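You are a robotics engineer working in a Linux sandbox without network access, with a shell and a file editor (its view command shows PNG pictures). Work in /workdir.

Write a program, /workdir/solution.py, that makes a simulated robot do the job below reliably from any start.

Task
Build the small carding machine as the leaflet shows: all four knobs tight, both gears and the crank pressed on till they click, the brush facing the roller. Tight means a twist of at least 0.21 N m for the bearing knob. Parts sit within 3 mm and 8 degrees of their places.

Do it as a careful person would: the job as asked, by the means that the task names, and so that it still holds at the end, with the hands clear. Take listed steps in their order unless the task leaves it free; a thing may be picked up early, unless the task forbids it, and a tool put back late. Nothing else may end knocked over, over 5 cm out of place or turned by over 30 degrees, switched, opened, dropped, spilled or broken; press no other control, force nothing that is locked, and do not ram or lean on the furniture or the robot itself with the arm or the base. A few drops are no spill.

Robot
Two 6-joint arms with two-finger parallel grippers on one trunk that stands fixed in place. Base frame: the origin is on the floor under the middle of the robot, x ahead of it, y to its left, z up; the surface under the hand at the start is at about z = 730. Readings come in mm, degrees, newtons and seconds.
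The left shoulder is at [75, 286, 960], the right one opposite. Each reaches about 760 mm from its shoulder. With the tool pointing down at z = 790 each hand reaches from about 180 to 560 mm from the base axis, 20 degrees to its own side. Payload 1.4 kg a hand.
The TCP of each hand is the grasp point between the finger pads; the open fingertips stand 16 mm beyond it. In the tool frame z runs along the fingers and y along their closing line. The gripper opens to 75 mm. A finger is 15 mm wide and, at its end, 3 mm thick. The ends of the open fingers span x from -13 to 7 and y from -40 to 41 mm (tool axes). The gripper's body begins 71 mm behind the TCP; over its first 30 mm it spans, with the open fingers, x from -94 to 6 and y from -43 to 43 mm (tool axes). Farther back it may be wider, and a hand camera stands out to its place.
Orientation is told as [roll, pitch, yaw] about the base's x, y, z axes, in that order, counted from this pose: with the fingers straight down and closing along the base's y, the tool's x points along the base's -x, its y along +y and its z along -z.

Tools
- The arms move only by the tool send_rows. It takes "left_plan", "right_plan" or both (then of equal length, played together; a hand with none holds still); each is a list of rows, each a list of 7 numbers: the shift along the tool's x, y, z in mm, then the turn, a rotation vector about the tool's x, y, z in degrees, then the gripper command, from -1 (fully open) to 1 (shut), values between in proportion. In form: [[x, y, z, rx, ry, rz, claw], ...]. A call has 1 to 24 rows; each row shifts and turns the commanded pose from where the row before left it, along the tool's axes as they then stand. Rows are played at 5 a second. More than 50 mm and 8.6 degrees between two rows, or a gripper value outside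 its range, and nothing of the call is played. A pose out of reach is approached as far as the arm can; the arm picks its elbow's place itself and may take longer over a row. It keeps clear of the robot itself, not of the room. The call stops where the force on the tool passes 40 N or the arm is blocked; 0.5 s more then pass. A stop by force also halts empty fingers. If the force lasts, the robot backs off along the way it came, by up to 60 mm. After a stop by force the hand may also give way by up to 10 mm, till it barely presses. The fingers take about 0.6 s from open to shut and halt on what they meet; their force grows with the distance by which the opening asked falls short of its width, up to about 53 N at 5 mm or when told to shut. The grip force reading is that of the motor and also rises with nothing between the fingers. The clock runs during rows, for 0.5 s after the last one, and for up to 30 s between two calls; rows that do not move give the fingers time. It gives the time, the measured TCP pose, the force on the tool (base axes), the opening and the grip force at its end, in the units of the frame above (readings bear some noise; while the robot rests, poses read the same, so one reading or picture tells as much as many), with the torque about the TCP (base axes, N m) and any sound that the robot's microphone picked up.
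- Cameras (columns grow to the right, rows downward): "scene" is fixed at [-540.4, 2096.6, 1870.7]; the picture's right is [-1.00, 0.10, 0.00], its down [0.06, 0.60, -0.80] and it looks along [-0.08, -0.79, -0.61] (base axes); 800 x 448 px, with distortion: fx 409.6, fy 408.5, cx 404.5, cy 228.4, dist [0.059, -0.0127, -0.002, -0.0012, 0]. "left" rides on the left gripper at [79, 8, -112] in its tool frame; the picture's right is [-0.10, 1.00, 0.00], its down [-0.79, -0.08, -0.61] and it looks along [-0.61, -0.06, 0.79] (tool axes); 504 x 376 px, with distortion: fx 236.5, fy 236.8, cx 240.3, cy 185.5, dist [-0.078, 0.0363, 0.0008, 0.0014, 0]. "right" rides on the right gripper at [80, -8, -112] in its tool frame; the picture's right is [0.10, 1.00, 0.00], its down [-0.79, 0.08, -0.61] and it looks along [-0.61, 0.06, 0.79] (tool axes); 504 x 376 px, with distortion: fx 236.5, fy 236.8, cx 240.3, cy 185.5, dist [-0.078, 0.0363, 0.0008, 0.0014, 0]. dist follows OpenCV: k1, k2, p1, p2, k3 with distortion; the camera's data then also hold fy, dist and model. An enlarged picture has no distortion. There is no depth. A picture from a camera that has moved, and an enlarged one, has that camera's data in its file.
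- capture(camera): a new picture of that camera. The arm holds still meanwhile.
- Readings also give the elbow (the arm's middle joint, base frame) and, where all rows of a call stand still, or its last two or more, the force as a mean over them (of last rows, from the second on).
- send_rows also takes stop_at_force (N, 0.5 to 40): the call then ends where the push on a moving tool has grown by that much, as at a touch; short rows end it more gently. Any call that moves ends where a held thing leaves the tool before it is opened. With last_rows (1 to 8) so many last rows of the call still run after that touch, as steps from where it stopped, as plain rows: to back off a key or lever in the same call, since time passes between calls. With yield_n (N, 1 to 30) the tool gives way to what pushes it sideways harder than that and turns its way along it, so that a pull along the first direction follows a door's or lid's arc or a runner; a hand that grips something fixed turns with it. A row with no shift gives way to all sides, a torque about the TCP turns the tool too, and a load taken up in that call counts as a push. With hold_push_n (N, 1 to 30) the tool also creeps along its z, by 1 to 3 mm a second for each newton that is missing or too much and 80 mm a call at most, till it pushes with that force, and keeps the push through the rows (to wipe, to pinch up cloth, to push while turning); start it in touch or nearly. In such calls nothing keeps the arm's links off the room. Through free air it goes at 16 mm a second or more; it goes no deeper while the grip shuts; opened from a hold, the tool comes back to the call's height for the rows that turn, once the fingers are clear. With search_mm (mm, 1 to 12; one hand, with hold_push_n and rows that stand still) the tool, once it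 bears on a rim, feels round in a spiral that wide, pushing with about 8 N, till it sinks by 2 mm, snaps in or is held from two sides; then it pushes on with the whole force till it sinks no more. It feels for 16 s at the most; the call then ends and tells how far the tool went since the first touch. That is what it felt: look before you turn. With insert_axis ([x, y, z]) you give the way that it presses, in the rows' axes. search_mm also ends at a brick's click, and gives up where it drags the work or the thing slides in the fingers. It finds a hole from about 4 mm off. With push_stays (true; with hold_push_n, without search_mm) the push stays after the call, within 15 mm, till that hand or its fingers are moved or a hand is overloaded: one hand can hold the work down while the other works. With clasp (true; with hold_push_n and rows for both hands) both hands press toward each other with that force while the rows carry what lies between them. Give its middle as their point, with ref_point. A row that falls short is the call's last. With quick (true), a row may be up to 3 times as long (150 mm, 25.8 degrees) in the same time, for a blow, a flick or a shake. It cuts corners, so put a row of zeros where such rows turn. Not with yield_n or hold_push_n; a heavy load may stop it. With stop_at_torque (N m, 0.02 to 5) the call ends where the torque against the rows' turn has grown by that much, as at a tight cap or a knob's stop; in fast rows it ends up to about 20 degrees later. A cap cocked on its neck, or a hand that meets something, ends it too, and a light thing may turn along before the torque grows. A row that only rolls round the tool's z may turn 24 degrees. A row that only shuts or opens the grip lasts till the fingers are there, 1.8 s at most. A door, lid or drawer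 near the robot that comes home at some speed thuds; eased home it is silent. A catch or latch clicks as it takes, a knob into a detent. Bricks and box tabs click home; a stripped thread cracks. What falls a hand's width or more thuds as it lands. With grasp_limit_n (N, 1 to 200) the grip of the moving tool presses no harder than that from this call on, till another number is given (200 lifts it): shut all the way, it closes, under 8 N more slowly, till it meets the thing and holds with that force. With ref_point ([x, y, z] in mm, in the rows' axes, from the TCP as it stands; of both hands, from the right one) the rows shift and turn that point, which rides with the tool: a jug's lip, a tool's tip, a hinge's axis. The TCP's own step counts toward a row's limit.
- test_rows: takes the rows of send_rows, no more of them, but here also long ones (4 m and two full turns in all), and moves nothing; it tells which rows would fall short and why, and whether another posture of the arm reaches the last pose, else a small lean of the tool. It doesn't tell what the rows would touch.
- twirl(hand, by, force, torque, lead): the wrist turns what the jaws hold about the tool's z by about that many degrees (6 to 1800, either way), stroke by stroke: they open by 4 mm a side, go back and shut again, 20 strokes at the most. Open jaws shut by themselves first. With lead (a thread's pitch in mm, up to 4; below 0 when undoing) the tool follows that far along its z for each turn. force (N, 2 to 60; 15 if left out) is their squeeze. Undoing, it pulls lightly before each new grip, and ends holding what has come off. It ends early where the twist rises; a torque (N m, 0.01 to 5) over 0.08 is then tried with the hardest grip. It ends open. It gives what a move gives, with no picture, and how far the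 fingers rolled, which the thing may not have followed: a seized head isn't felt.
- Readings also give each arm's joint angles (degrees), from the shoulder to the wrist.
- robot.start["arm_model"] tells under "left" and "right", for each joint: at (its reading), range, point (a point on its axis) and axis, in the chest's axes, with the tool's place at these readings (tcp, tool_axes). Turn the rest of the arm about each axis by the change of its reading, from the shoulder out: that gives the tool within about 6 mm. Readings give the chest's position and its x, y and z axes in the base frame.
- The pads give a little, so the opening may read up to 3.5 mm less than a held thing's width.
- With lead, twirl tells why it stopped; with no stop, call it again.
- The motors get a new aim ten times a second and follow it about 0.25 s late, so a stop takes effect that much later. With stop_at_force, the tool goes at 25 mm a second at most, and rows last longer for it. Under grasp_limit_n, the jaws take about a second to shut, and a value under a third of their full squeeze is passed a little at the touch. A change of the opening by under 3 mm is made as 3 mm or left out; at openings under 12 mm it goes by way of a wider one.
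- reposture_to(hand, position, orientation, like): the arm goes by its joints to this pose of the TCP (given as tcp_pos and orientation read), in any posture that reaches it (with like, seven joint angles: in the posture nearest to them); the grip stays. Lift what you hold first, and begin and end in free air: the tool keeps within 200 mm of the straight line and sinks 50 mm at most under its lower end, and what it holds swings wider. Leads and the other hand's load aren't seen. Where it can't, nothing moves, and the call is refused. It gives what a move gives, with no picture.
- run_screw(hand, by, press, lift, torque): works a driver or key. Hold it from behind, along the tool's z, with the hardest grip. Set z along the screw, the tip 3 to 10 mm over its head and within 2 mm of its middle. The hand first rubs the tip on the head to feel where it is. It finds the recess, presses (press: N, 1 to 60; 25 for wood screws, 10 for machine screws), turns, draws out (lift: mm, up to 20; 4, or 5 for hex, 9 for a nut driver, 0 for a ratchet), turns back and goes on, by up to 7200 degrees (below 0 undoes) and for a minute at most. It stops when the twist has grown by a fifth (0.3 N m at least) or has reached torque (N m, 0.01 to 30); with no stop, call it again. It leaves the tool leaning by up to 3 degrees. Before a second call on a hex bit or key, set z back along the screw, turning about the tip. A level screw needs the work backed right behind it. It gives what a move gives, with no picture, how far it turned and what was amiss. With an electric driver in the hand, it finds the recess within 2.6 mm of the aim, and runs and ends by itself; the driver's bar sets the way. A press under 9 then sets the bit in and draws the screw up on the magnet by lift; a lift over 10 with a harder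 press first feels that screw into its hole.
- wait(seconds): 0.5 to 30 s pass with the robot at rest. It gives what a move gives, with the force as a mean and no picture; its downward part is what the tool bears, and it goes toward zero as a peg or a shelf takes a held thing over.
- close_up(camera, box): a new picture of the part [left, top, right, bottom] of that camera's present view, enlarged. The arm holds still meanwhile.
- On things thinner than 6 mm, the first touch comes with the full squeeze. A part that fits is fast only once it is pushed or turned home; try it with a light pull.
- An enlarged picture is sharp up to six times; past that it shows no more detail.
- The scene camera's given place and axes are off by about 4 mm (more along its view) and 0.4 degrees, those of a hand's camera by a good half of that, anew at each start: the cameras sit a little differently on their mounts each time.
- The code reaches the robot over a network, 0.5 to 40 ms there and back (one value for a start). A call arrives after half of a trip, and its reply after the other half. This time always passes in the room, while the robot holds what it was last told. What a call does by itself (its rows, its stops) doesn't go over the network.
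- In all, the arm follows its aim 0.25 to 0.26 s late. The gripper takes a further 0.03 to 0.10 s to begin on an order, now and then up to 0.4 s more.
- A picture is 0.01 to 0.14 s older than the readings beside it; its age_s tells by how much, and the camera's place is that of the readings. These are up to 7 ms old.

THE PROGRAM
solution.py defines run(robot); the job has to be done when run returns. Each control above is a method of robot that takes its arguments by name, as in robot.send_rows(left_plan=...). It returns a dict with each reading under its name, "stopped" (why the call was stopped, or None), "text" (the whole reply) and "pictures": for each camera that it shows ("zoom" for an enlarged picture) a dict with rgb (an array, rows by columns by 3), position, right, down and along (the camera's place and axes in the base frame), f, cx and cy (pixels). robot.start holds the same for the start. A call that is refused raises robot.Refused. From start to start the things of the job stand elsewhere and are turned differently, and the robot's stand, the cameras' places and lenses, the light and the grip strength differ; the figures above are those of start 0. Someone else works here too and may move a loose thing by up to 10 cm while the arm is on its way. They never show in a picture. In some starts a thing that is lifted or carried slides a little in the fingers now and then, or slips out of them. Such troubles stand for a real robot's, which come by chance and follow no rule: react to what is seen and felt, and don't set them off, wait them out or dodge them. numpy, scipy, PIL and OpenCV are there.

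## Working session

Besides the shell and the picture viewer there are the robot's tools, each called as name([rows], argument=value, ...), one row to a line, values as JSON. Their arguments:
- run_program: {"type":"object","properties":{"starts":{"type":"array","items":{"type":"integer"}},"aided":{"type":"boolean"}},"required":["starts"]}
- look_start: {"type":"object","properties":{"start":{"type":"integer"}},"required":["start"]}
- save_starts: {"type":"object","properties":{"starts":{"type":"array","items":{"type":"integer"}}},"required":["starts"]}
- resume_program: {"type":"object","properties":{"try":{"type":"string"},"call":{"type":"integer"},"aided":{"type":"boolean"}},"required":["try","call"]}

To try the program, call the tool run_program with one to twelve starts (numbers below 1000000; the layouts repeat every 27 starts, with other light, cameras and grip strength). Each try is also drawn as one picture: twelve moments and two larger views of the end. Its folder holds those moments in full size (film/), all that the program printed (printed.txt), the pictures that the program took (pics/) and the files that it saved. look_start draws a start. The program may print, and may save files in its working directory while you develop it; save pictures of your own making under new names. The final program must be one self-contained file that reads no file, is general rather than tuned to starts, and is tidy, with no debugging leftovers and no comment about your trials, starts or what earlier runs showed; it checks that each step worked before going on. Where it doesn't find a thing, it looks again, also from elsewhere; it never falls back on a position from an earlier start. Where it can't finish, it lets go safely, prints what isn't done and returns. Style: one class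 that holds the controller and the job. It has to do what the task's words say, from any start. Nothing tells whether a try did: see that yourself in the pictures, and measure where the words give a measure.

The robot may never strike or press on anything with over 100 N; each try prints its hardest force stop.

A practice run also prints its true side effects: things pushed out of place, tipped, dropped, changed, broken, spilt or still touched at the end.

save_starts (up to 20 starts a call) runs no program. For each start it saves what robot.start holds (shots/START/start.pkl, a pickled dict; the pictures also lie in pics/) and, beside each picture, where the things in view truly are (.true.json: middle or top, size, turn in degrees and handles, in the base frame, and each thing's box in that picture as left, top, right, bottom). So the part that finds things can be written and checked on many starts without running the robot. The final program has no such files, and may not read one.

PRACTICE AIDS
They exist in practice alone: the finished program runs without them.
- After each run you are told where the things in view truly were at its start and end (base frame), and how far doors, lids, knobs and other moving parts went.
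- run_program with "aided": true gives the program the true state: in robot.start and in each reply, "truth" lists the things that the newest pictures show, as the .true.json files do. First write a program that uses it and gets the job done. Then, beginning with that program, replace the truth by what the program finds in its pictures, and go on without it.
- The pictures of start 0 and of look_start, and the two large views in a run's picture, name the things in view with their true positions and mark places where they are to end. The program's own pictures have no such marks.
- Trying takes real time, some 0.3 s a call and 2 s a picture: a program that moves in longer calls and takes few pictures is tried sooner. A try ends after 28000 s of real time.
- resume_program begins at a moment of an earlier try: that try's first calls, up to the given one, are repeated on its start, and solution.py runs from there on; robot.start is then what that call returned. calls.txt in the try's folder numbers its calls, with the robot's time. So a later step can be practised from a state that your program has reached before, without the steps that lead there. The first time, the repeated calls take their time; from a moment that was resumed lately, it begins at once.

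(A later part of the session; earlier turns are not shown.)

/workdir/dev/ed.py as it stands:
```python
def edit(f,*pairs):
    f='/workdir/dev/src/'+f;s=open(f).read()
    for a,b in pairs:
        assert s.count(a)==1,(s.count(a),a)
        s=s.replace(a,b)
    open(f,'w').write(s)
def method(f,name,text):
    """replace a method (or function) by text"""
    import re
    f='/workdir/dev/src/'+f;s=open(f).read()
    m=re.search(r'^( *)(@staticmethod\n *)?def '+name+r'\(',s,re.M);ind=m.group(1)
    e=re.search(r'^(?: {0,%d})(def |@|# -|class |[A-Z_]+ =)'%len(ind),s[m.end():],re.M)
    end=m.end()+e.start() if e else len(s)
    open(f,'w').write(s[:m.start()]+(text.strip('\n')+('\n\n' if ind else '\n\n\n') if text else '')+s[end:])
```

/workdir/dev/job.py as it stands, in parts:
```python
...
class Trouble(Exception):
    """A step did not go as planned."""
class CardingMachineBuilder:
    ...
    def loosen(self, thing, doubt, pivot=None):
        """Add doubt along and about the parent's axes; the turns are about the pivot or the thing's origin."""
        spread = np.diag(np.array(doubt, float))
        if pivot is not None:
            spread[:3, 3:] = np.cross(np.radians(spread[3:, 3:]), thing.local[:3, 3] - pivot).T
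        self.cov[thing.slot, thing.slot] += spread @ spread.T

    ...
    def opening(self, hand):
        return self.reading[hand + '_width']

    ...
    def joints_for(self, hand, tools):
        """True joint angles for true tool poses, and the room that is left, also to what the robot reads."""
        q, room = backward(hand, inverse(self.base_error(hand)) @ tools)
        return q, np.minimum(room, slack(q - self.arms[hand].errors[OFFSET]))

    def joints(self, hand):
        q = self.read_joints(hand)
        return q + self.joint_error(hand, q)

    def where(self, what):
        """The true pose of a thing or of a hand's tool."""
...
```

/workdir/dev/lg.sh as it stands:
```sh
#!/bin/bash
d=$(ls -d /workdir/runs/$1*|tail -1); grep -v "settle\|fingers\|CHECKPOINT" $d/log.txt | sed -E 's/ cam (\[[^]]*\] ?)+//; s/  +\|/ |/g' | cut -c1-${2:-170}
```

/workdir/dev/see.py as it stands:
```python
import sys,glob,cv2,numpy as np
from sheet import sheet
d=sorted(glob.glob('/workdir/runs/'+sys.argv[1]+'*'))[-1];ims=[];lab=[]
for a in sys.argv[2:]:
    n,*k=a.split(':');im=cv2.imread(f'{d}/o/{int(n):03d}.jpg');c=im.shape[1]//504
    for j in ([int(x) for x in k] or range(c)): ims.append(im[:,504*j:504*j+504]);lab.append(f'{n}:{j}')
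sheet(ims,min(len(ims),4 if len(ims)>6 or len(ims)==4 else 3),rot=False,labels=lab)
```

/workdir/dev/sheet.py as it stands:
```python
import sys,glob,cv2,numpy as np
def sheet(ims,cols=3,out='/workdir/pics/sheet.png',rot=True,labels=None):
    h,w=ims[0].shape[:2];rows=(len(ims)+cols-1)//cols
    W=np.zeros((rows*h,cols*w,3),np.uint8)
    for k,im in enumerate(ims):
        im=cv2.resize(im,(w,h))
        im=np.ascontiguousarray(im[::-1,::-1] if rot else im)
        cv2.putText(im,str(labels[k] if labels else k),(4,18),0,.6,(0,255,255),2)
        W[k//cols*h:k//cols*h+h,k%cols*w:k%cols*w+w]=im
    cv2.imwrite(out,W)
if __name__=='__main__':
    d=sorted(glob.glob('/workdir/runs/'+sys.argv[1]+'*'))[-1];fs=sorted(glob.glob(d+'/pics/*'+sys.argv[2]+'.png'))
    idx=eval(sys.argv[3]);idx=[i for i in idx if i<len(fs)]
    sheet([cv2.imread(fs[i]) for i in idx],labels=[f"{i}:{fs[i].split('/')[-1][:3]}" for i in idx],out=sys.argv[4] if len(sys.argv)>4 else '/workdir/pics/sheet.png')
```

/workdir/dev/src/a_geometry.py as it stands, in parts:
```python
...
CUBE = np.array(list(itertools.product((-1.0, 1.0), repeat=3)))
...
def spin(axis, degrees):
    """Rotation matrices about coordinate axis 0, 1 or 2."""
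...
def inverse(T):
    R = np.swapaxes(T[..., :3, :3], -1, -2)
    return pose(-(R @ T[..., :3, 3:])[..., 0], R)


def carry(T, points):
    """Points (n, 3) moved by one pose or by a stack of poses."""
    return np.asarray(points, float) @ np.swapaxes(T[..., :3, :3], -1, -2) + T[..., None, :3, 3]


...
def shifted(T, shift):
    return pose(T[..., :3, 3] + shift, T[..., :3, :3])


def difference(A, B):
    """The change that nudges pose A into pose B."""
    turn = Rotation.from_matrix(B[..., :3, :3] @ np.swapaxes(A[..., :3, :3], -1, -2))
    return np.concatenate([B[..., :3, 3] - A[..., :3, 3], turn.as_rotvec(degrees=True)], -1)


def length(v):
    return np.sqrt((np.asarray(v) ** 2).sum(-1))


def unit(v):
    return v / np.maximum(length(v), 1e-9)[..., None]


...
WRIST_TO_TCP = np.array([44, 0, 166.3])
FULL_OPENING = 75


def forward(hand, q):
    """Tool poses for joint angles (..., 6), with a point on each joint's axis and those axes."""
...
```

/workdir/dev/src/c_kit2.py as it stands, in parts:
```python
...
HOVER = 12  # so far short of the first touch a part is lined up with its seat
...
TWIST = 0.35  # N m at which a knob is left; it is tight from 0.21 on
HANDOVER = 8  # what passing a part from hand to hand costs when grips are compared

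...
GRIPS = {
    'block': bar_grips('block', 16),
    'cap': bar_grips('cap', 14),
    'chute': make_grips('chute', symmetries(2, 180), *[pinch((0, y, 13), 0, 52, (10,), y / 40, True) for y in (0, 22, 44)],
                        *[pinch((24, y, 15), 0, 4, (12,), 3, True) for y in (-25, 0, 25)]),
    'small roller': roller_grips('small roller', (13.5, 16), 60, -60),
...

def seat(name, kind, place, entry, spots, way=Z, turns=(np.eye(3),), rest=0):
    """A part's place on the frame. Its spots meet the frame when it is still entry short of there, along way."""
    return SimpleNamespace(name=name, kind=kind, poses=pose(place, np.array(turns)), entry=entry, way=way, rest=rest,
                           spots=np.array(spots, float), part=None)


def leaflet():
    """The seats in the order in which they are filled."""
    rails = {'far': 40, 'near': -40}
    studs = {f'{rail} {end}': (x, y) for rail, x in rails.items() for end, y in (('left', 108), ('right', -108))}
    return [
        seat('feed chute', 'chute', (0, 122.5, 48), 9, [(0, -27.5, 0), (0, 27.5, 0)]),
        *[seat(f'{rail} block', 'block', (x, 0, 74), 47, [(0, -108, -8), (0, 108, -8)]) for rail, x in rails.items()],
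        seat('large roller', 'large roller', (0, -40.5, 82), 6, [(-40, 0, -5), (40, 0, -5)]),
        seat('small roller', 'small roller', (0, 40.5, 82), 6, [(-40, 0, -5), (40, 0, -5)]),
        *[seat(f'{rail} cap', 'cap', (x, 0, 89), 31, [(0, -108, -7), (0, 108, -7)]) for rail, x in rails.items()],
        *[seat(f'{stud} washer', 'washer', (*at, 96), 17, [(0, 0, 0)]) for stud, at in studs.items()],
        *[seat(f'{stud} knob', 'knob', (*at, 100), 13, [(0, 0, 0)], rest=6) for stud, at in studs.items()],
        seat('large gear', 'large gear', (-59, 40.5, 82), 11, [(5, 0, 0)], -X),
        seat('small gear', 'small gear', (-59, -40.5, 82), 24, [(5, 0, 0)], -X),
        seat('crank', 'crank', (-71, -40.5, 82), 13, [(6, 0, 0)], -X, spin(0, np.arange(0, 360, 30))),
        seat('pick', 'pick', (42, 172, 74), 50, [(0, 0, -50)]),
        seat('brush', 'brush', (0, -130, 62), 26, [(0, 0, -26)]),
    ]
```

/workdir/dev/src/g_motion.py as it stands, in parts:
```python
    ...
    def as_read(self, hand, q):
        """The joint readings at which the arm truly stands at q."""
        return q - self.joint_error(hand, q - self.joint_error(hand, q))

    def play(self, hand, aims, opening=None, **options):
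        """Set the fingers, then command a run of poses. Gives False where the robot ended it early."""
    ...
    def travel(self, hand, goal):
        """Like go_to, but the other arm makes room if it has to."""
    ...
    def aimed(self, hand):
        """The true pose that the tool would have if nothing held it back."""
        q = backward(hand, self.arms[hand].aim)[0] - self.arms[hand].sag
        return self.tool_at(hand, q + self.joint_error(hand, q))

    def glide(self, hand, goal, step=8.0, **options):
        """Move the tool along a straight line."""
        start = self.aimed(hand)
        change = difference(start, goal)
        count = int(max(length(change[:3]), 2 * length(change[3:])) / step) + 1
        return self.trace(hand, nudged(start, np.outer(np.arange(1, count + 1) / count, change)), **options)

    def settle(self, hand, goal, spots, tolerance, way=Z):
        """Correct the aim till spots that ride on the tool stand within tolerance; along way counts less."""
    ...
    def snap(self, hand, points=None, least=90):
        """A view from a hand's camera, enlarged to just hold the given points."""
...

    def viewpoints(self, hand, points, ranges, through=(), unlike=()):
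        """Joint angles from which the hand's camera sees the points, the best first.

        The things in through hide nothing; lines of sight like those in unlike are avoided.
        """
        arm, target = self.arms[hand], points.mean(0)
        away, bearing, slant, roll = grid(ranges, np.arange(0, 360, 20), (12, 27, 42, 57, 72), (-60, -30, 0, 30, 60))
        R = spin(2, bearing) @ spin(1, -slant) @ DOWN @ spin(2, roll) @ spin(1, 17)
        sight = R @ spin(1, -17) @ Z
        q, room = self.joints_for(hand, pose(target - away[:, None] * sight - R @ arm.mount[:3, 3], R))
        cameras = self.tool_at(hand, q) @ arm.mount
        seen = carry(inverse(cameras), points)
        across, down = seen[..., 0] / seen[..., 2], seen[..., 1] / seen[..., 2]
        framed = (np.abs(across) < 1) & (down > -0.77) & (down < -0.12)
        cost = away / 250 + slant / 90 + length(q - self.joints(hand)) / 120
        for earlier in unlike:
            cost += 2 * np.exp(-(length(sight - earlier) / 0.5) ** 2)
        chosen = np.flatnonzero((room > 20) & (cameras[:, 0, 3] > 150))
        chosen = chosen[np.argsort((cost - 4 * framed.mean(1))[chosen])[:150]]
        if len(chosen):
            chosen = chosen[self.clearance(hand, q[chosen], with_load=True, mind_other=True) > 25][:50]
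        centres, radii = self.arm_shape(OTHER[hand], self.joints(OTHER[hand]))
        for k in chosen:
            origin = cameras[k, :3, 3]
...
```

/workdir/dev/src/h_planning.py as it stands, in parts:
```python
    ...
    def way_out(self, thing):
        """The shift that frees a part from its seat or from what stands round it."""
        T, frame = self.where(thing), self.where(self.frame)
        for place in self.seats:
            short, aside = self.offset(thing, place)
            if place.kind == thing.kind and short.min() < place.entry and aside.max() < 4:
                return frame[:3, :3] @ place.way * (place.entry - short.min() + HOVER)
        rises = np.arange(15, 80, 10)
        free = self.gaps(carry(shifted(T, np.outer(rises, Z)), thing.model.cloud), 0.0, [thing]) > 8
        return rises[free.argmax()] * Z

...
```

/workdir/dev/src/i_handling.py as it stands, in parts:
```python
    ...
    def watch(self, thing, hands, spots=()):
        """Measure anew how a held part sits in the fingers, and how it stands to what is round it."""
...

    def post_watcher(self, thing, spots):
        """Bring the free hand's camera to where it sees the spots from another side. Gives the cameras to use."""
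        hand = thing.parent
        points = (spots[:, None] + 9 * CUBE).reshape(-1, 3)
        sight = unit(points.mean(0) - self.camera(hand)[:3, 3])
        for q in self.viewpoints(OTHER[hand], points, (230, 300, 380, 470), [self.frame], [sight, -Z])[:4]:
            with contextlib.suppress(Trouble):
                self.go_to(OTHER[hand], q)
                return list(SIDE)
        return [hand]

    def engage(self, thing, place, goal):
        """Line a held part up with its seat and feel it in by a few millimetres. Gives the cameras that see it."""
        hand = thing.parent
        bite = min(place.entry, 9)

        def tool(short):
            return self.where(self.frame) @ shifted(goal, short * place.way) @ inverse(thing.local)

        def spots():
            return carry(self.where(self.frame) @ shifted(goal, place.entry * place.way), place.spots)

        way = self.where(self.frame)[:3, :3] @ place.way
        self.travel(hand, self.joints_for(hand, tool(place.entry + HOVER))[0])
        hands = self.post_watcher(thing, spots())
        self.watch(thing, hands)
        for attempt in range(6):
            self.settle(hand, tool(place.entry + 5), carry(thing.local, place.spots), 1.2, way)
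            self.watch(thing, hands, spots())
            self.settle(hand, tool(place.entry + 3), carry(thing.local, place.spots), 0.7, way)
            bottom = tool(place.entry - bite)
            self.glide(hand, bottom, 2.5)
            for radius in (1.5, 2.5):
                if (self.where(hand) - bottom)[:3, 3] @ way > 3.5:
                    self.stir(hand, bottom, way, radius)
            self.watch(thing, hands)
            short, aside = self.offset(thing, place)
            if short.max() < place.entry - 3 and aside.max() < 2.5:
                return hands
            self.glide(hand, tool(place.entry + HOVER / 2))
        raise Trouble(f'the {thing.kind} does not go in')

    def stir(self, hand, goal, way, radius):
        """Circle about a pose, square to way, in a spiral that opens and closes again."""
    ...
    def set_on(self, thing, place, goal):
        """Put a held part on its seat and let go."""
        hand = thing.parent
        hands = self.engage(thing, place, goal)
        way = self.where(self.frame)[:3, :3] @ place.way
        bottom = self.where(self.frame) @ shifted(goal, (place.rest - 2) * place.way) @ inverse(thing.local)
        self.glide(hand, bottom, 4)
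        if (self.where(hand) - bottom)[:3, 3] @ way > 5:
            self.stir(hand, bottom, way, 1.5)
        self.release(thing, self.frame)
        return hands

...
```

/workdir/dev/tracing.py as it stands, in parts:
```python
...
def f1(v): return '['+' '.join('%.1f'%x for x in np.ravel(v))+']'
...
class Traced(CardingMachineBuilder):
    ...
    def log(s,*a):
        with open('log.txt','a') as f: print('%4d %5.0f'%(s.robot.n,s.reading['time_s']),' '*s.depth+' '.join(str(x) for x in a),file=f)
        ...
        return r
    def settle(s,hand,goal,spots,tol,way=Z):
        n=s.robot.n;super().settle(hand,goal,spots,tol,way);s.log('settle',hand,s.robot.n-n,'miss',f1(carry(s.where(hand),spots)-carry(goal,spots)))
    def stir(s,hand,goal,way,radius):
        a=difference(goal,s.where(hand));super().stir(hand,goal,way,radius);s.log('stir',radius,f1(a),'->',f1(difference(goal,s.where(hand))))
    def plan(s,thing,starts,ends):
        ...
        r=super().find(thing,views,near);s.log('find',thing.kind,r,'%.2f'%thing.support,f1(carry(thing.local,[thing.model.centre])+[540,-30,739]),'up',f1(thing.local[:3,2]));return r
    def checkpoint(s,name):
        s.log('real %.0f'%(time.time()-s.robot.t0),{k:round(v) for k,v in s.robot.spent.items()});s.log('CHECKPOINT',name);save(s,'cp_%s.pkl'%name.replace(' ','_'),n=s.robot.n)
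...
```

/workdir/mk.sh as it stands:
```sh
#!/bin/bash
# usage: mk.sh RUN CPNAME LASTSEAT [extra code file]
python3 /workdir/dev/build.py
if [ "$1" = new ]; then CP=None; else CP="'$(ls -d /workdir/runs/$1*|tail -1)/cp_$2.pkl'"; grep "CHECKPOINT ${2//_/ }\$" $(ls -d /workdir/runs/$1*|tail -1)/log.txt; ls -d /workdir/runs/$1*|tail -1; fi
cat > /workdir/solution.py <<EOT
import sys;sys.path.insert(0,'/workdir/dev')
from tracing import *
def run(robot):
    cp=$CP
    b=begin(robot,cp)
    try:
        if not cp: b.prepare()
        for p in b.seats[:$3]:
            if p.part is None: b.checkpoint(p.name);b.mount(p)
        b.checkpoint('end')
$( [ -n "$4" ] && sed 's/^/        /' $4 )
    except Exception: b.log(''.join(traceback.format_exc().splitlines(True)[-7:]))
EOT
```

resume_program(try="036_start22", call=1048)

```text
start 22: the program ran to its end; ended at 1424 s after 17 calls; force stops 0; side effects: sampler large gear is still touched; picture: runs/037_start22/film.png
truly, at the start (base frame, mm): feed chute middle [314.0, 145.0, 749.0], turned -2.0 degrees; bearing block middle [395.0, 378.0, 747.0], turned 0.0 degrees; bearing cap middle [395.0, -338.0, 746.0], turned 0.0 degrees; brass washer middle [260.0, -70.0, 749.0], turned -90.0 degrees; brass washer middle [260.0, -120.0, 749.0], turned -90.0 degrees; bearing block middle [374.0, 474.0, 744.0], turned 171.0 degrees; bearing cap middle [395.0, -386.0, 746.0], turned 0.0 degrees; brass washer middle [260.0, -170.0, 749.0], turned -90.0 degrees; brass washer middle [260.0, -220.0, 749.0], turned -90.0 degrees; large carding roller middle [467.0, 277.0, 798.0], turned -90.0 degrees; small carding roller middle [474.0, -243.0, 768.0], turned -90.0 degrees; packer brush middle [335.0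, -93.0, 777.0], turned -90.0 degrees; batt pick middle [335.0, 25.0, 793.0], turned -90.0 degrees; bearing knob middle [264.0, 246.0, 755.0], turned -121.0 degrees; bearing knob middle [353.0, -23.0, 755.0], turned 92.0 degrees; bearing knob middle [210.0, -129.0, 746.0], turned 163.0 degrees
truly, at the end (base frame, mm): feed chute middle [485.0, 127.0, 797.0], turned 90.0 degrees; bearing block middle [445.0, 6.0, 813.0], turned -90.0 degrees; bearing cap middle [446.0, 6.0, 828.0], turned 90.0 degrees; brass washer middle [525.0, 113.0, 837.0], turned -91.0 degrees; brass washer middle [446.0, 114.0, 837.0], turned -121.0 degrees; bearing block middle [526.0, 5.0, 813.0], turned 90.0 degrees; bearing cap middle [526.0, 5.0, 828.0], turned 90.0 degrees; brass washer middle [525.0, -103.0, 837.0], turned -111.0 degrees; brass washer middle [446.0, -103.0, 837.0], turned 147.0 degrees; large carding roller middle [472.0, -35.0, 821.0], turned -91.0 degrees; small carding roller middle [480.0, 45.0, 821.0], turned -91.0 degrees; packer brush middle [335.0, -94.0, 777.0], turned -90.0 degrees; batt pick middle [335.0, 25.0, 793.0], turned -90.0 degrees; bearing knob middle [525.0, 113.0, 855.0], turned -83.0 degrees; bearing knob middle [525.0, -103.0, 855.0], turned -1.0 degrees; bearing knob middle [445.0, 113.0, 855.0], turned -119.0 degrees
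```

```bash
cd /workdir; dev/lg.sh 037 250
```

```text
1048  1408 real 0 {}
1049  1408 s 0 F [-3.8 0.5 -1.3] M [0.04, 0.06, 0.0] w 9.7 None [8.9] [2.3] dq [-0.46 -0.02 -0.62 -1.76  0.1  -0.77] [-7.9 0.1 2.5 0.4 1.3 -0.3]
1050  1410 s -4 F [-2.4 0.4 -1.0] M [0.03, 0.05, 0.0] w 9.7 None [8.8] [2.3] dq [-0.53 -0.03 -0.65 -2.31  0.37 -0.84] [-7.3 0.1 2.6 0.5 2.1 -0.3]
1051  1411 s -8 F [-3.8 0.4 -1.6] M [-0.01, 0.08, -0.05] w 9.7 None [8.1] [2.0] dq [-0.59  0.17 -1.01 -2.57  0.74 -1.02] [-6.2 0.0 2.3 0.5 2.7 -0.3]
1052  1412 s -12 F [-3.4 0.0 -1.0] M [0.04, 0.08, -0.03] w 9.7 None [7.9] [2.2] dq [-0.76  0.18 -0.91 -3.32  0.91 -1.19] [-5.5 -0.0 2.6 0.7 3.3 -0.3]
1053  1413 s -16 F [-4.4 0.4 0.2] M [0.02, 0.06, -0.01] w 9.7 None [7.2] [1.9] dq [-0.72  0.21 -0.94 -3.85  1.38 -1.16] [-4.3 0.2 2.3 0.6 4.1 -0.3]
1054  1414 s -20 F [-4.7 1.6 -0.1] M [-0.02, 0.1, -0.01] w 9.7 None [7.1] [2.0] dq [-0.87  0.16 -1.   -4.46  1.55 -1.32] [-3.8 0.1 2.4 0.8 4.7 -0.3]
1055  1415 s -24 F [-4.9 0.6 -0.5] M [0.0, 0.09, -0.03] w 9.7 None [7.0] [2.0] dq [-0.92  0.33 -1.31 -4.86  1.82 -1.48] [-3.2 0.2 2.4 0.8 5.4 -0.3]
1056  1416 s -28 F [-6.5 1.3 -0.8] M [0.01, 0.12, -0.04] w 9.7 None [6.5] [1.9] dq [-0.97  0.31 -1.35 -5.44  2.29 -1.44] [-2.2 0.3 2.3 0.8 6.2 -0.3]
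1057  1417 s -32 F [-6.4 0.1 0.2] M [-0.01, 0.16, -0.07] w 9.7 None [6.4] [2.0] dq [-1.11  0.11 -1.04 -6.39  2.56 -1.59] [-1.5 -0.0 2.5 1.0 7.0 -0.2]
1058  1418 s -36 F [-6.4 1.0 0.0] M [-0.02, 0.15, -0.05] w 9.7 None [6.0] [1.8] dq [-1.15  0.14 -1.27 -6.82  2.83 -1.64] [-0.6 0.4 2.2 1.0 7.7 -0.2]
1059  1420 s -40 F [-8.2 0.3 0.5] M [-0.01, 0.14, -0.08] w 9.7 None [5.9] [1.6] dq [-1.19  0.29 -1.56 -7.13  3.1  -1.68] [-0.1 0.2 2.0 1.1 8.4 -0.3]
1060  1421 s -44 F [-7.2 1.3 0.2] M [0.03, 0.2, -0.07] w 9.7 None [5.8] [1.7] dq [-1.33  0.07 -1.3  -8.01  3.38 -1.82] [0.7 0.1 2.1 1.2 9.2 -0.3]
1062  1421 look#173 lr| frame 0.81/54 | large gear 0.72/81 [0.3 -0.1 0.5 0.2 0.1 0.1]
1062  1421 seen F [-7.2 1.3 0.2] M [0.03, 0.2, -0.07] w 9.7 None [9.6] [1.4] dq [-1.33  0.07 -1.3  -8.01  3.38 -1.82] [-2.5 -0.8 2.0 1.3 9.9 -0.6]
1065  1424 look#174 lr| frame 0.63/127 | large gear 0.71/76 [2.2 0.0 2.4 0.0 2.2 -0.0]
1065  1424 relaxed F [1.1 -0.4 -0.2] M [0.01, 0.07, -0.07] w 9.7 None [9.8] [4.5] dq [-0.06 -0.86  0.06 -2.34  1.09 -0.75] [-8.1 1.0 -3.0 2.3 2.2 0.2]
1065  1424 [0.1 -0.2 0.0 0.0 -0.0 -0.1]
1065  1424 real 23 {'send_rows': 19, 'close_up': 1}
```

```bash
cd /workdir/dev; cat > e1.py <<'EOF'
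from ed import *
edit('a_geometry.py',("FULL_OPENING = 75","FULL_OPENING = 75\nSTIFFNESS = np.radians([80, 80, 80, 10, 10, 10])  # N m for each degree that a joint is held off its aim"))
method('g_motion.py','trace','''
    def trace(self, hand, tools, efforts=0.0, **options):
        """Lead the tool through true poses that lie close together; efforts are added to the joints' aims."""
        q = self.as_read(hand, self.joints_for(hand, tools)[0]) + self.arms[hand].sag + efforts
        return self.play(hand, forward(hand, q)[0], **options)

    def effort(self, hand, force, point):
        """By how much the soft joints must be aimed beyond where they stand to exert a force at a point."""
        _, points, axes = forward(hand, self.joints(hand))
        return (np.cross(point - points, force) * axes).sum(1) / 1000 / STIFFNESS
''')
method('i_handling.py','engage','''
    def engage(self, thing, place, goal):
        """Line a held part up with its seat and feel it in by a few millimetres. Gives the cameras that see it."""
        hand, way = thing.parent, self.where(self.frame)[:3, :3] @ place.way
        bite = min(place.entry - place.rest + 2, 9)

        def tool(short):
            return self.target(place, goal, short) @ inverse(thing.local)

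        def spots():
            return carry(self.target(place, goal, place.entry), place.spots)

        self.travel(hand, self.joints_for(hand, tool(place.entry + HOVER))[0])
        hands = self.post_watcher(thing, spots())
        self.watch(thing, hands)
        for _ in range(5):
            self.settle(hand, tool(place.entry + 5), carry(thing.local, place.spots), 1.2, way)
            self.watch(thing, hands, spots())
            self.settle(hand, tool(place.entry + 2.5), carry(thing.local, place.spots), 0.7, way)
            bottom = tool(place.entry - bite)
            self.glide(hand, bottom, 2.5)
            for radius in (1.5, 3):
                if (self.where(hand) - bottom)[:3, 3] @ way > bite - 4.5:
                    self.stir(hand, tool(place.entry - 2), way, radius, spots().mean(0))
                    self.glide(hand, bottom, 2.5)
            self.watch(thing, hands)
            short, aside = self.offset(thing, place)
            if short.max() < place.entry - 2.5 and aside.max() < 2.5:
                return hands
            self.glide(hand, tool(place.entry + HOVER / 2))
        raise Trouble(f'the {thing.kind} does not go in')
''')
method('i_handling.py','stir','''
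    def stir(self, hand, goal, way, radius, point):
        """Circle about a pose in a spiral that opens and closes again, bearing lightly against way at a point."""
        across, rows = unit(np.cross(way, [0.1, 1, 0.1])), np.arange(20)[:, None]
        angle, size = rows * 2 * np.pi / 6.5, radius * np.interp(rows, (0, 7, 15, 19), (0.4, 1, 1, 0))
        self.trace(hand, shifted(goal, size * (np.cos(angle) * across + np.sin(angle) * np.cross(way, across))),
                   np.interp(rows, (0, 2, 17, 19), (0.3, 1, 1, 0)) * self.effort(hand, -FEEL * way, point))
''')
edit('i_handling.py',('''        bottom = self.where(self.frame) @ shifted(goal, (place.rest - 2) * place.way) @ inverse(thing.local)
''','''        bottom = self.target(place, goal, place.rest - 2) @ inverse(thing.local)
'''),("self.stir(hand, bottom, way, 1.5)","self.stir(hand, bottom, way, 1.5, carry(self.where(thing), place.spots).mean(0))"))
method('h_planning.py','offset','''
    def target(self, place, goal, short=0.0):
        """Where a part belongs when it is short of its seat; gears and crank go by their roller as it lies."""
        if place.axle is None:
            return self.where(self.frame) @ shifted(goal, short * place.way)
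        roller = self.seats[place.axle]
        return self.where(roller.part) @ inverse(roller.poses[0]) @ shifted(goal, short * place.way)

    def offset(self, thing, place):
        """How far the spots of a part are short of its seat, and how far to the side of it."""
        home = place.poses[0]
        on_frame = home @ inverse(self.target(place, home)) @ self.where(thing) @ GRIPS[thing.kind].turns
        miss = carry(on_frame, place.spots) - carry(home, place.spots)
        miss = miss[length(miss).max(1).argmin()]
        short = miss @ place.way
        return short, length(miss - np.outer(short, place.way))
''')
edit('h_planning.py',('''        for place in self.seats:
            short, aside = self.offset(thing, place)
            if place.kind == thing.kind and short.min() < place.entry and aside.max() < 4:
''','''        for place in (place for place in self.seats if place.kind == thing.kind):
            short, aside = self.offset(thing, place)
            if short.min() < place.entry and aside.max() < 4:
'''))
edit('c_kit2.py',("rest=0):","rest=0, axle=None):"),("rest=rest,","rest=rest, axle=axle,"),
 ("11, [(5, 0, 0)], -X)","10.5, [(5, 0, 0)], -X, axle=4)"),("24, [(5, 0, 0)], -X)","24, [(5, 0, 0)], -X, axle=3)"),
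 ("spin(0, np.arange(0, 360, 30)))","spin(0, np.arange(0, 360, 30)), axle=3)"),
 ("HANDOVER = 8","FEEL = 2.5  # N with which a part feels for its seat\nHANDOVER = 8"))
EOF
python3 e1.py; cd ..; python3 - <<'EOF'
s=open('/workdir/dev/tracing.py').read()
s=s.replace("""def stir(s,hand,goal,way,radius):
        a=difference(goal,s.where(hand));super().stir(hand,goal,way,radius)""","""def stir(s,hand,goal,way,radius,p):
        a=difference(goal,s.where(hand));super().stir(hand,goal,way,radius,p)""")
s=s.replace("""    def checkpoint(s,name):""","""    def truth(s,hand,thing,words):
        c=carry(s.where(thing),[thing.model.centre])
        sv=s.robot.r.close_up;got={}
        def cu(**k): got['r']=sv(**k);return got['r']
        s.robot.close_up=cu;s.snap(hand,c+25*CUBE);del s.robot.close_up
        for t in got['r'].get('truth',[]):
            if any(w in t['name'] for w in words): s.log('TRUTH',{k:v for k,v in t.items() if k!='box'})
        s.log('BELIEF',f1(c),'frame',f1(s.where(s.frame)[:3,3]))
    def checkpoint(s,name):""")
open('/workdir/dev/tracing.py','w').write(s)
EOF
cat > dev/x1.py <<'EOF'
place=b.seats[15];goal=place.poses[0]
hand='left';thing=b.arms[hand].load;b.focus=thing
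for k in (3,4): b.loosen(b.seats[k].part,[.7,.4,.1,0,.1,.3])
hands=b.engage(thing,place,goal);way=b.where(b.frame)[:3,:3]@place.way
def tell(x):
    s,a=b.offset(thing,place);b.log(x,'F',f1(b.reading[hand+'_ft_force']),'w',b.opening(hand),b.reading.get('sound'),f1(s),f1(a),f1(difference(T,b.where(hand))))
b.truth('right',thing,['gear','roller'])
T=b.target(place,goal,0)@inverse(thing.local)
b.checkpoint('engaged')
for n in (5,8,11,14,18,22,27):
    e=b.effort(hand,-n*way,b.where(thing)[:3,3]);b.log(f1(e))
    b.trace(hand,np.array([T]*10),np.minimum(np.arange(1,11)/8,1)[:,None]*e);tell('n %d'%n);snd=b.reading.get('sound')
    if b.reading['stopped']: break
    b.trace(hand,np.array([T]*8),np.linspace(1,0,9)[1:,None]*e)
    b.loosen(b.frame,[2,2,0,0,0,.5]);b.watch(thing,hands);tell('relaxed');b.log('frame',f1(difference(FRAME_HOME,b.frame.local)))
    T=b.target(place,goal,0)@inverse(thing.local)
    if snd: break
b.truth('right',thing,['gear','roller'])
b.checkpoint('pushed')
EOF
./mk.sh 036 gear 15 dev/x1.py
```

```text
1005  1357 CHECKPOINT gear
/workdir/runs/036_start22
```

resume_program(try="036_start22", call=1005, aided=true)

```text
start 22: the program ran to its end; ended at 1485 s after 114 calls; force stops 0; side effects: sampler large gear is still touched; picture: runs/038_start22/film.png
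truly, at the start (base frame, mm): feed chute middle [314.0, 145.0, 749.0], turned -2.0 degrees; bearing block middle [395.0, 378.0, 747.0], turned 0.0 degrees; bearing cap middle [395.0, -338.0, 746.0], turned 0.0 degrees; brass washer middle [260.0, -70.0, 749.0], turned -90.0 degrees; brass washer middle [260.0, -120.0, 749.0], turned -90.0 degrees; bearing block middle [374.0, 474.0, 744.0], turned 171.0 degrees; bearing cap middle [395.0, -386.0, 746.0], turned 0.0 degrees; brass washer middle [260.0, -170.0, 749.0], turned -90.0 degrees; brass washer middle [260.0, -220.0, 749.0], turned -90.0 degrees; large carding roller middle [467.0, 277.0, 798.0], turned -90.0 degrees; small carding roller middle [474.0, -243.0, 768.0], turned -90.0 degrees; packer brush middle [335.0, -93.0, 777.0], turned -90.0 degrees; batt pick middle [335.0, 25.0, 793.0], turned -90.0 degrees; bearing knob middle [264.0, 246.0, 755.0], turned -121.0 degrees; bearing knob middle [353.0, -23.0, 755.0], turned 92.0 degrees; bearing knob middle [210.0, -129.0, 746.0], turned 163.0 degrees
truly, at the end (base frame, mm): feed chute middle [486.0, 127.0, 797.0], turned 90.0 degrees; bearing block middle [445.0, 6.0, 813.0], turned -90.0 degrees; bearing cap middle [446.0, 6.0, 828.0], turned 90.0 degrees; brass washer middle [526.0, 113.0, 837.0], turned -91.0 degrees; brass washer middle [446.0, 114.0, 837.0], turned -121.0 degrees; bearing block middle [526.0, 5.0, 813.0], turned 90.0 degrees; bearing cap middle [526.0, 5.0, 828.0], turned 90.0 degrees; brass washer middle [525.0, -103.0, 837.0], turned -111.0 degrees; brass washer middle [446.0, -103.0, 837.0], turned 147.0 degrees; large carding roller middle [472.0, -35.0, 821.0], turned -91.0 degrees; small carding roller middle [480.0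, 46.0, 821.0], turned -91.0 degrees; batt pick middle [335.0, 25.0, 793.0], turned -90.0 degrees; bearing knob middle [525.0, 113.0, 855.0], turned -83.0 degrees; bearing knob middle [525.0, -103.0, 855.0], turned -1.0 degrees; bearing knob middle [445.0, 113.0, 855.0], turned -119.0 degrees; bearing knob middle [445.0, -103.0, 855.0], turned 42.0 degrees
```

```bash
cd /workdir; dev/lg.sh 038 250; grep CHECK runs/038*/log.txt
```

```text
1005  1357 real 0 {}
1005  1357 > engage large gear large gear
1013  1368  look#168 lr| frame 0.73/201 | large gear 0.71/106 [-0.0 -0.9 0.4 1.1 -0.0 0.3]
1020  1372  look#169 rllr| frame 0.53/397 | large gear 0.80/258 [2.6 0.3 1.5 -0.2 2.5 -0.2]
1028  1384  stir 1.5 [-0.6 0.3 2.4 -0.1 1.2 0.2] -> [-3.1 -0.2 1.6 -0.1 0.3 -0.2]
1030  1390  stir 3 [-0.5 0.7 2.8 0.3 1.1 -0.0] -> [-2.1 -0.1 1.9 -0.1 0.2 0.1]
1033  1391  look#170 lr| frame 0.60/177 | large gear 0.76/100 [-1.2 -0.1 -0.4 0.2 -1.2 0.0]
1033  1391  offset short [10.9] entry 10.5 aside [3.4]
1043  1396  look#171 rllr| frame 0.49/376 | large gear 0.82/239 [4.1 0.3 1.0 -0.2 3.8 -0.2]
1052  1409  stir 1.5 [0.1 -0.5 -2.2 0.5 1.2 0.1] -> [-1.5 0.3 -4.5 0.2 0.6 0.1]
1054  1415  stir 3 [0.2 0.3 -3.0 0.3 1.2 0.2] -> [-0.7 0.2 -4.1 0.2 0.6 0.3]
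1057  1416  look#172 lr| frame 0.59/171 | large gear 0.71/103 [-1.6 0.1 -0.4 -0.1 -1.6 0.0]
1057  1416  offset short [10.7] entry 10.5 aside [2.4]
1066  1421  look#173 rllr| frame 0.55/406 | large gear 0.82/239 [2.2 0.0 0.5 -0.0 2.0 -0.1]
1073  1432  stir 1.5 [0.0 0.4 -1.8 0.1 1.4 0.2] -> [-1.0 0.8 -4.8 -0.2 0.5 0.1]
1075  1438  stir 3 [0.1 1.2 -2.7 -0.0 1.2 0.1] -> [-2.0 0.4 -3.7 -0.1 0.4 0.1]
1078  1439  look#174 lr| frame 0.62/173 | large gear 0.70/104 [-1.1 0.0 -0.4 0.0 -1.0 0.0]
1078  1439  offset short [10.7] entry 10.5 aside [1.6]
1086  1443  look#175 rllr| frame 0.53/403 | large gear 0.83/241 [1.6 0.1 0.4 -0.1 1.4 -0.0]
1095  1456  stir 1.5 [0.2 -0.1 -1.5 0.3 1.4 -0.1] -> [-1.1 -0.1 -2.3 0.2 0.4 0.0]
1097  1462  stir 3 [0.6 0.6 -2.0 0.5 1.2 0.1] -> [-2.1 -1.1 -2.7 0.4 0.3 0.1]
1100  1463  look#176 lr| frame 0.59/180 | large gear 0.73/100 [-1.1 -0.0 -0.3 0.1 -1.2 -0.0]
1100  1463  offset short [10.6] entry 10.5 aside [1.4]
1110  1468  look#177 rllr| frame 0.53/415 | large gear 0.79/254 [2.3 0.0 0.7 -0.0 2.0 -0.0]
1113  1477  stir 1.5 [0.1 1.0 2.1 0.4 0.8 -0.2] -> [-1.0 1.5 1.4 0.2 0.1 -0.1]
1115  1482  stir 3 [0.3 0.9 2.7 0.5 1.1 -0.1] -> [-1.5 0.4 1.6 0.3 0.2 -0.1]
1118  1484  look#178 lr| frame 0.62/183 | large gear 0.76/104 [-1.4 -0.1 -0.4 0.1 -1.4 0.1]
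1118  1484  offset short [10.6] entry 10.5 aside [3.3]
1119  1485  TROUBLE the large gear does not go in
1119  1485     hands=b.engage(thing,place,goal);way=b.where(b.frame)[:3,:3]@place.way
  File "/workdir/dev/tracing.py", line 64, in f
    try: return getattr(CardingMachineBuilder,name)(s,*a,**k)
                ~~~~~~~~~~~~~~~~~~~~~~~~~~~~~~~~~~~^^^^^^^^^^
  File "/workdir/dev/job.py", line 1779, in engage
    raise Trouble(f'the {thing.kind} does not go in')
job.Trouble: the large gear does not go in

1005  1357 CHECKPOINT end
```

```bash
cd /workdir; grep -n "settle\|look" runs/038*/log.txt | sed -n 1,16p | cut -c1-200; python3 dev/see.py 038 175 176
```

```text
4:1013  1368  look#168 lr cam [-0.3 -0.5 0.1] [0.2 -0.8 -0.1] | frame 0.73/201  | large gear 0.71/106 [-0.0 -0.9 0.4 1.1 -0.0 0.3]
5:1016  1372  settle left 3 miss [-0.0 -0.0 0.1]
6:1020  1372  look#169 rllr cam [0.1 0.1 -0.1] [-0.1 0.3 0.1] | frame 0.53/397  | large gear 0.80/258 [2.6 0.3 1.5 -0.2 2.5 -0.2]
7:1026  1378  settle left 6 miss [-0.0 0.4 0.2]
10:1033  1391  look#170 lr cam [-0.7 -0.6 0.3] [0.0 0.2 0.0] | frame 0.60/177  | large gear 0.76/100 [-1.2 -0.1 -0.4 0.2 -1.2 0.0]
12:1039  1396  settle left 5 miss [-0.4 -0.4 1.1]
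13:1043  1396  look#171 rllr cam [-0.0 -0.2 0.0] [0.9 1.4 -0.2] | frame 0.49/376  | large gear 0.82/239 [4.1 0.3 1.0 -0.2 3.8 -0.2]
14:1050  1403  settle left 7 miss [1.3 -0.4 1.9]
17:1057  1416  look#172 lr cam [-1.0 -1.2 0.4] [-0.1 -0.1 -0.0] | frame 0.59/171  | large gear 0.71/103 [-1.6 0.1 -0.4 -0.1 -1.6 0.0]
19:1062  1421  settle left 4 miss [0.4 0.1 0.2]
20:1066  1421  look#173 rllr cam [0.1 0.3 0.0] [0.4 1.2 -0.1] | frame 0.55/406  | large gear 0.82/239 [2.2 0.0 0.5 -0.0 2.0 -0.1]
21:1071  1426  settle left 5 miss [-0.1 -0.4 -0.2]
24:1078  1439  look#174 lr cam [-0.7 -0.8 0.2] [0.1 0.2 -0.1] | frame 0.62/173  | large gear 0.70/104 [-1.1 0.0 -0.4 0.0 -1.0 0.0]
26:1082  1443  settle left 3 miss [1.0 -0.5 0.8]
27:1086  1443  look#175 rllr cam [0.1 0.1 -0.0] [0.3 1.9 -0.2] | frame 0.53/403  | large gear 0.83/241 [1.6 0.1 0.4 -0.1 1.4 -0.0]
28:1093  1450  settle left 7 miss [-0.5 -1.0 0.5]
```

View /workdir/pics/sheet.png

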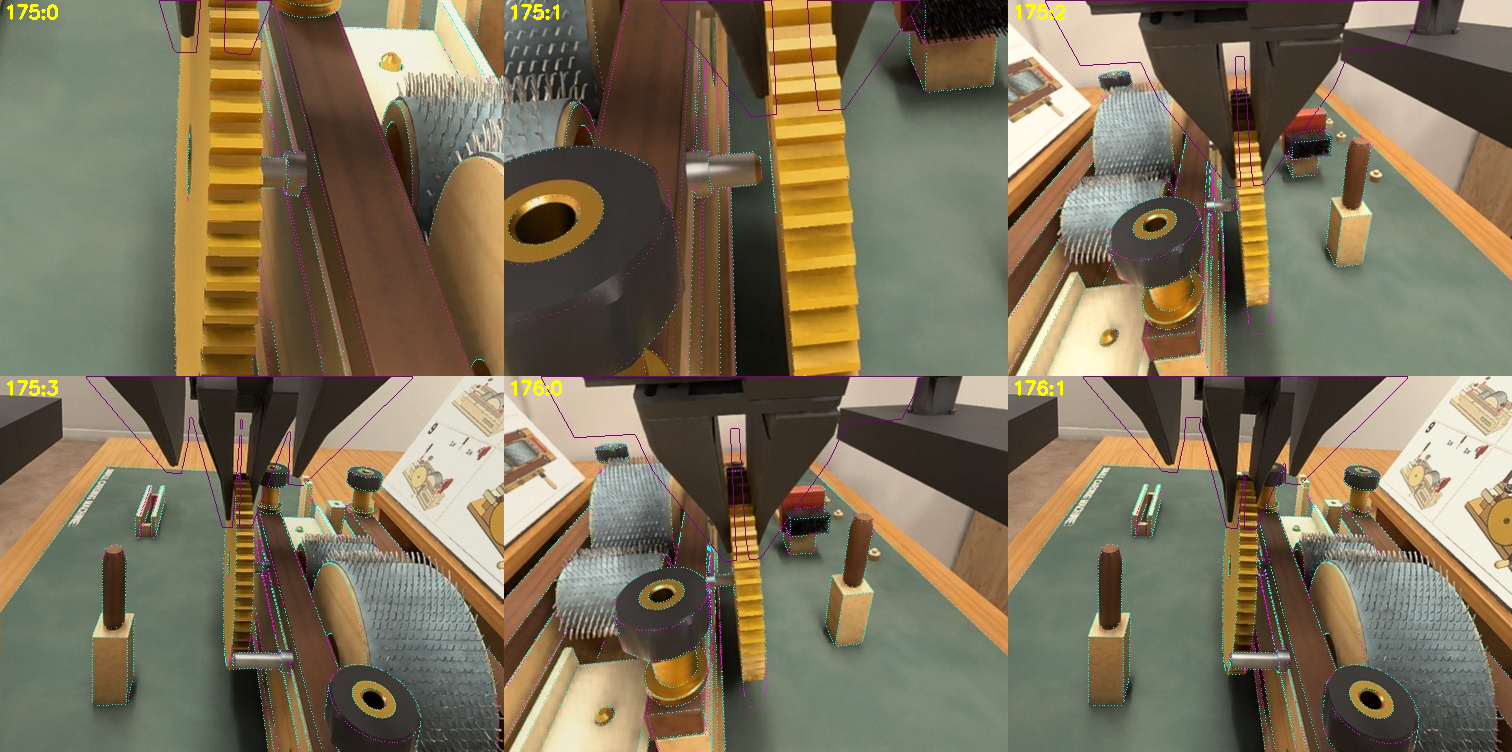

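```bash
cd /workdir/dev; cat > e1.py <<'EOF'
from ed import *
edit('g_motion.py',("def viewpoints(self, hand, points, ranges, through=(), unlike=()):","def viewpoints(self, hand, points, ranges, through=(), unlike=(), faces=Z):"),
("        The things in through hide nothing; lines of sight like those in unlike are avoided.\n","        The things in through hide nothing. Lines of sight like those in unlike are avoided, and so are\n        those that graze a plane with the normal faces.\n"),
("        for earlier in unlike:","        cost += 5 * np.exp(-(sight @ faces / 0.35) ** 2)\n        for earlier in unlike:"),
("        return (np.cross(point - points, force) * axes).sum(1) / 1000 / STIFFNESS","        return (np.cross(point - points, force) * axes).sum(1) / 1000 * (1 / STIFFNESS + USUAL_FLEX)"))
method('g_motion.py','settle','''
    def settle(self, hand, goal, spots, tolerance, way=Z, lead=()):
        """Correct the aim till spots that ride on the tool stand within tolerance; along way counts less.

        With lead, the tool first creeps in from those distances along way, so that no joint has to turn back.
        """
        for short in [*lead] + [0] * (7 - len(lead) // 2):
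            aim = shifted(goal, short * way)
            if length(difference(self.aimed(hand), aim)) > 0.2 and not self.glide(hand, aim):
                raise Trouble(f'the {hand} hand was stopped')
            here = self.where(hand)
            miss = carry(here, spots) - carry(aim, spots)
            excused = (0.75 if lead else 0.6) * np.outer(miss @ way, way)
            if not short and length(miss - excused).max() < tolerance:
                return
            wanted, reached = self.joints_for(hand, np.array([shifted(aim, excused.mean(0) * bool(lead)), here]))[0]
            self.arms[hand].sag = np.clip(self.arms[hand].sag + 0.75 * (wanted - reached), -4, 4)
''')
edit('i_handling.py',("def post_watcher(self, thing, spots):","def post_watcher(self, thing, spots, way):"),("[self.frame], [sight, -Z])[:4]","[self.frame], [sight, -Z], way)[:4]"),
("self.post_watcher(thing, spots())","self.post_watcher(thing, spots(), way)"),
('''            self.settle(hand, tool(place.entry + 5), carry(thing.local, place.spots), 1.2, way)
            self.watch(thing, hands, spots())
            self.settle(hand, tool(place.entry + 2.5), carry(thing.local, place.spots), 0.7, way)
''','''            self.settle(hand, tool(place.entry + 8), carry(thing.local, place.spots), 1.8, way)
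            self.watch(thing, hands, spots())
            self.settle(hand, tool(place.entry + 1), carry(thing.local, place.spots), 0.8, way, (4.5, 2))
'''),("tool(place.entry + HOVER / 2)","tool(place.entry + HOVER)"))
EOF
python3 e1.py; cd ..; python3 - <<'EOF'
s=open('/workdir/dev/tracing.py').read()
s=s.replace("""def settle(s,hand,goal,spots,tol,way=Z):
        n=s.robot.n;super().settle(hand,goal,spots,tol,way)""","""def settle(s,hand,goal,spots,tol,way=Z,lead=()):
        n=s.robot.n;super().settle(hand,goal,spots,tol,way,lead)""")
open('/workdir/dev/tracing.py','w').write(s)
s=open('/workdir/dev/x1.py').read()
s=s.replace("hands=b.engage(thing,place,goal);","try: hands=b.engage(thing,place,goal)\nfinally: b.truth('right',thing,['gear','roller'])\n").replace("b.truth('right',thing,['gear','roller'])\nT=","T=")
open('/workdir/dev/x1.py','w').write(s)
EOF
./mk.sh 036 gear 15 dev/x1.py
```

```text
1005  1357 CHECKPOINT gear
/workdir/runs/036_start22
```

resume_program(try="036_start22", call=1005, aided=true)

```text
start 22: the program ran to its end; ended at 1392 s after 33 calls; force stops 0; side effects: sampler large gear is still touched; picture: runs/039_start22/film.png
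truly, at the start (base frame, mm): feed chute middle [314.0, 145.0, 749.0], turned -2.0 degrees; bearing block middle [395.0, 378.0, 747.0], turned 0.0 degrees; bearing cap middle [395.0, -338.0, 746.0], turned 0.0 degrees; brass washer middle [260.0, -70.0, 749.0], turned -90.0 degrees; brass washer middle [260.0, -120.0, 749.0], turned -90.0 degrees; bearing block middle [374.0, 474.0, 744.0], turned 171.0 degrees; bearing cap middle [395.0, -386.0, 746.0], turned 0.0 degrees; brass washer middle [260.0, -170.0, 749.0], turned -90.0 degrees; brass washer middle [260.0, -220.0, 749.0], turned -90.0 degrees; large carding roller middle [467.0, 277.0, 798.0], turned -90.0 degrees; small carding roller middle [474.0, -243.0, 768.0], turned -90.0 degrees; packer brush middle [335.0, -93.0, 777.0], turned -90.0 degrees; batt pick middle [335.0, 25.0, 793.0], turned -90.0 degrees; bearing knob middle [264.0, 246.0, 755.0], turned -121.0 degrees; bearing knob middle [353.0, -23.0, 755.0], turned 92.0 degrees; bearing knob middle [210.0, -129.0, 746.0], turned 163.0 degrees
truly, at the end (base frame, mm): feed chute middle [485.0, 127.0, 797.0], turned 90.0 degrees; bearing block middle [445.0, 6.0, 813.0], turned -90.0 degrees; bearing cap middle [446.0, 6.0, 828.0], turned 90.0 degrees; brass washer middle [525.0, 113.0, 837.0], turned -91.0 degrees; brass washer middle [446.0, 113.0, 837.0], turned -121.0 degrees; bearing block middle [526.0, 5.0, 813.0], turned 90.0 degrees; bearing cap middle [526.0, 5.0, 828.0], turned 90.0 degrees; brass washer middle [446.0, -103.0, 837.0], turned 147.0 degrees; large carding roller middle [472.0, -35.0, 821.0], turned -91.0 degrees; small carding roller middle [480.0, 46.0, 821.0], turned -90.0 degrees; packer brush middle [335.0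, -94.0, 777.0], turned -90.0 degrees; batt pick middle [335.0, 25.0, 793.0], turned -90.0 degrees; bearing knob middle [525.0, 113.0, 855.0], turned -83.0 degrees; bearing knob middle [525.0, -103.0, 855.0], turned -1.0 degrees; bearing knob middle [445.0, 113.0, 855.0], turned -119.0 degrees; bearing knob middle [445.0, -103.0, 855.0], turned 42.0 degrees
```

```bash
cd /workdir; grep -v fingers runs/039*/log.txt | sed -E 's/ cam (\[[^]]*\] ?)+//' | cut -c1-220
```

```text
1005  1357 real 0 {}
1005  1357 CHECKPOINT end
1005  1357 > engage large gear large gear
1013  1368  look#168 lr| frame 0.85/255  | large gear 0.75/129 [-0.6 -0.4 2.9 0.7 -0.4 -0.2]
1015  1370  settle left 2 miss [-0.0 1.4 0.3]
1019  1370  look#169 rllr| frame 0.73/448  | large gear 0.68/331 [-0.0 0.2 -0.3 -0.0 -0.3 -0.4]
1024  1376  settle left 5 miss [0.3 0.0 0.2]
1027  1377  look#170 lr| frame 0.85/251  | large gear 0.73/118 [-1.8 -0.1 0.2 0.1 -1.9 0.0]
1027  1377  offset short [3.0] entry 10.5 aside [1.4]
1027  1377 TRUTH {'name': 'large carding roller', 'centre': [472.0, -35.0, 821.0], 'size': [109.0, 109.0, 130.0], 'yaw': -91.0, 'tilt': 90, 'foot_top_z': [757.0, 885.0]}
1027  1377 TRUTH {'name': 'small carding roller', 'centre': [480.0, 45.0, 821.0], 'size': [49.0, 49.0, 117.0], 'yaw': -91.0, 'tilt': 90, 'foot_top_z': [787.0, 855.0]}
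1027  1377 BELIEF [429.1 35.6 821.4] frame [488.9 -5.6 738.9]
1027  1377 real 19 {'send_rows': 11, 'close_up': 3}
1027  1377 CHECKPOINT engaged
1027  1377 [-0.9 -0.5 -1.2 -7.6 3.6 -1.2]
1028  1380 n 5 F [-3.8 -0.6 -1.2] w 9.7 None [-2.1] [0.7] [1.9 -0.6 0.5 -0.0 -0.1 0.3]
1031  1383 look#171 lr| frame 0.84/262  | large gear 0.76/111 [0.7 -0.7 -0.1 0.7 1.0 0.3]
1031  1383 relaxed F [-0.7 0.9 -1.1] w 9.7 None [1.8] [0.2] [-0.9 -0.6 0.3 -0.2 0.4 0.1]
1031  1383 frame [-0.1 -0.0 0.0 0.0 -0.1 0.0]
1031  1383 [-1.5 -0.7 -1.8 -12.1 5.8 -2.0]
1032  1386 n 8 F [-7.8 0.6 -1.6] w 9.7 None [-3.0] [0.8] [2.6 0.4 0.5 0.1 -0.4 0.2]
1035  1388 look#172 lr| frame 0.83/264  | large gear 0.78/120 [0.0 -0.2 -0.1 0.2 0.1 0.0]
1035  1388 relaxed F [3.7 -2.3 1.5] w 9.7 None [2.0] [0.3] [-1.4 -0.2 -0.0 -0.1 0.6 0.0]
1035  1388 frame [-0.1 -0.1 0.0 0.0 -0.1 -0.0]
1035  1388 [-2.0 -1.0 -2.5 -16.7 8.0 -2.7]
1036  1392 STOP left stopped in row 10 (left hand): the arm was blocked; the commanded pose is now the measured one None  q [31.3 36.2 82.4 53.7 72.8 -58.0]
1036  1392 n 11 F [-1.9 -1.0 -0.6] w 9.7 None [10.8] [2.3] [-8.9 1.9 -0.7 0.6 2.6 0.6]
1036  1392 TRUTH {'name': 'large carding roller', 'centre': [472.0, -35.0, 821.0], 'size': [109.0, 109.0, 130.0], 'yaw': -91.0, 'tilt': 90, 'foot_top_z': [757.0, 885.0]}
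1036  1392 TRUTH {'name': 'small carding roller', 'centre': [480.0, 46.0, 821.0], 'size': [49.0, 49.0, 117.0], 'yaw': -90.0, 'tilt': 90, 'foot_top_z': [787.0, 854.0]}
1036  1392 BELIEF [421.4 39.1 819.9] frame [488.8 -5.4 738.9]
1036  1392 real 42 {'send_rows': 29, 'close_up': 4}
1036  1392 CHECKPOINT pushed
```

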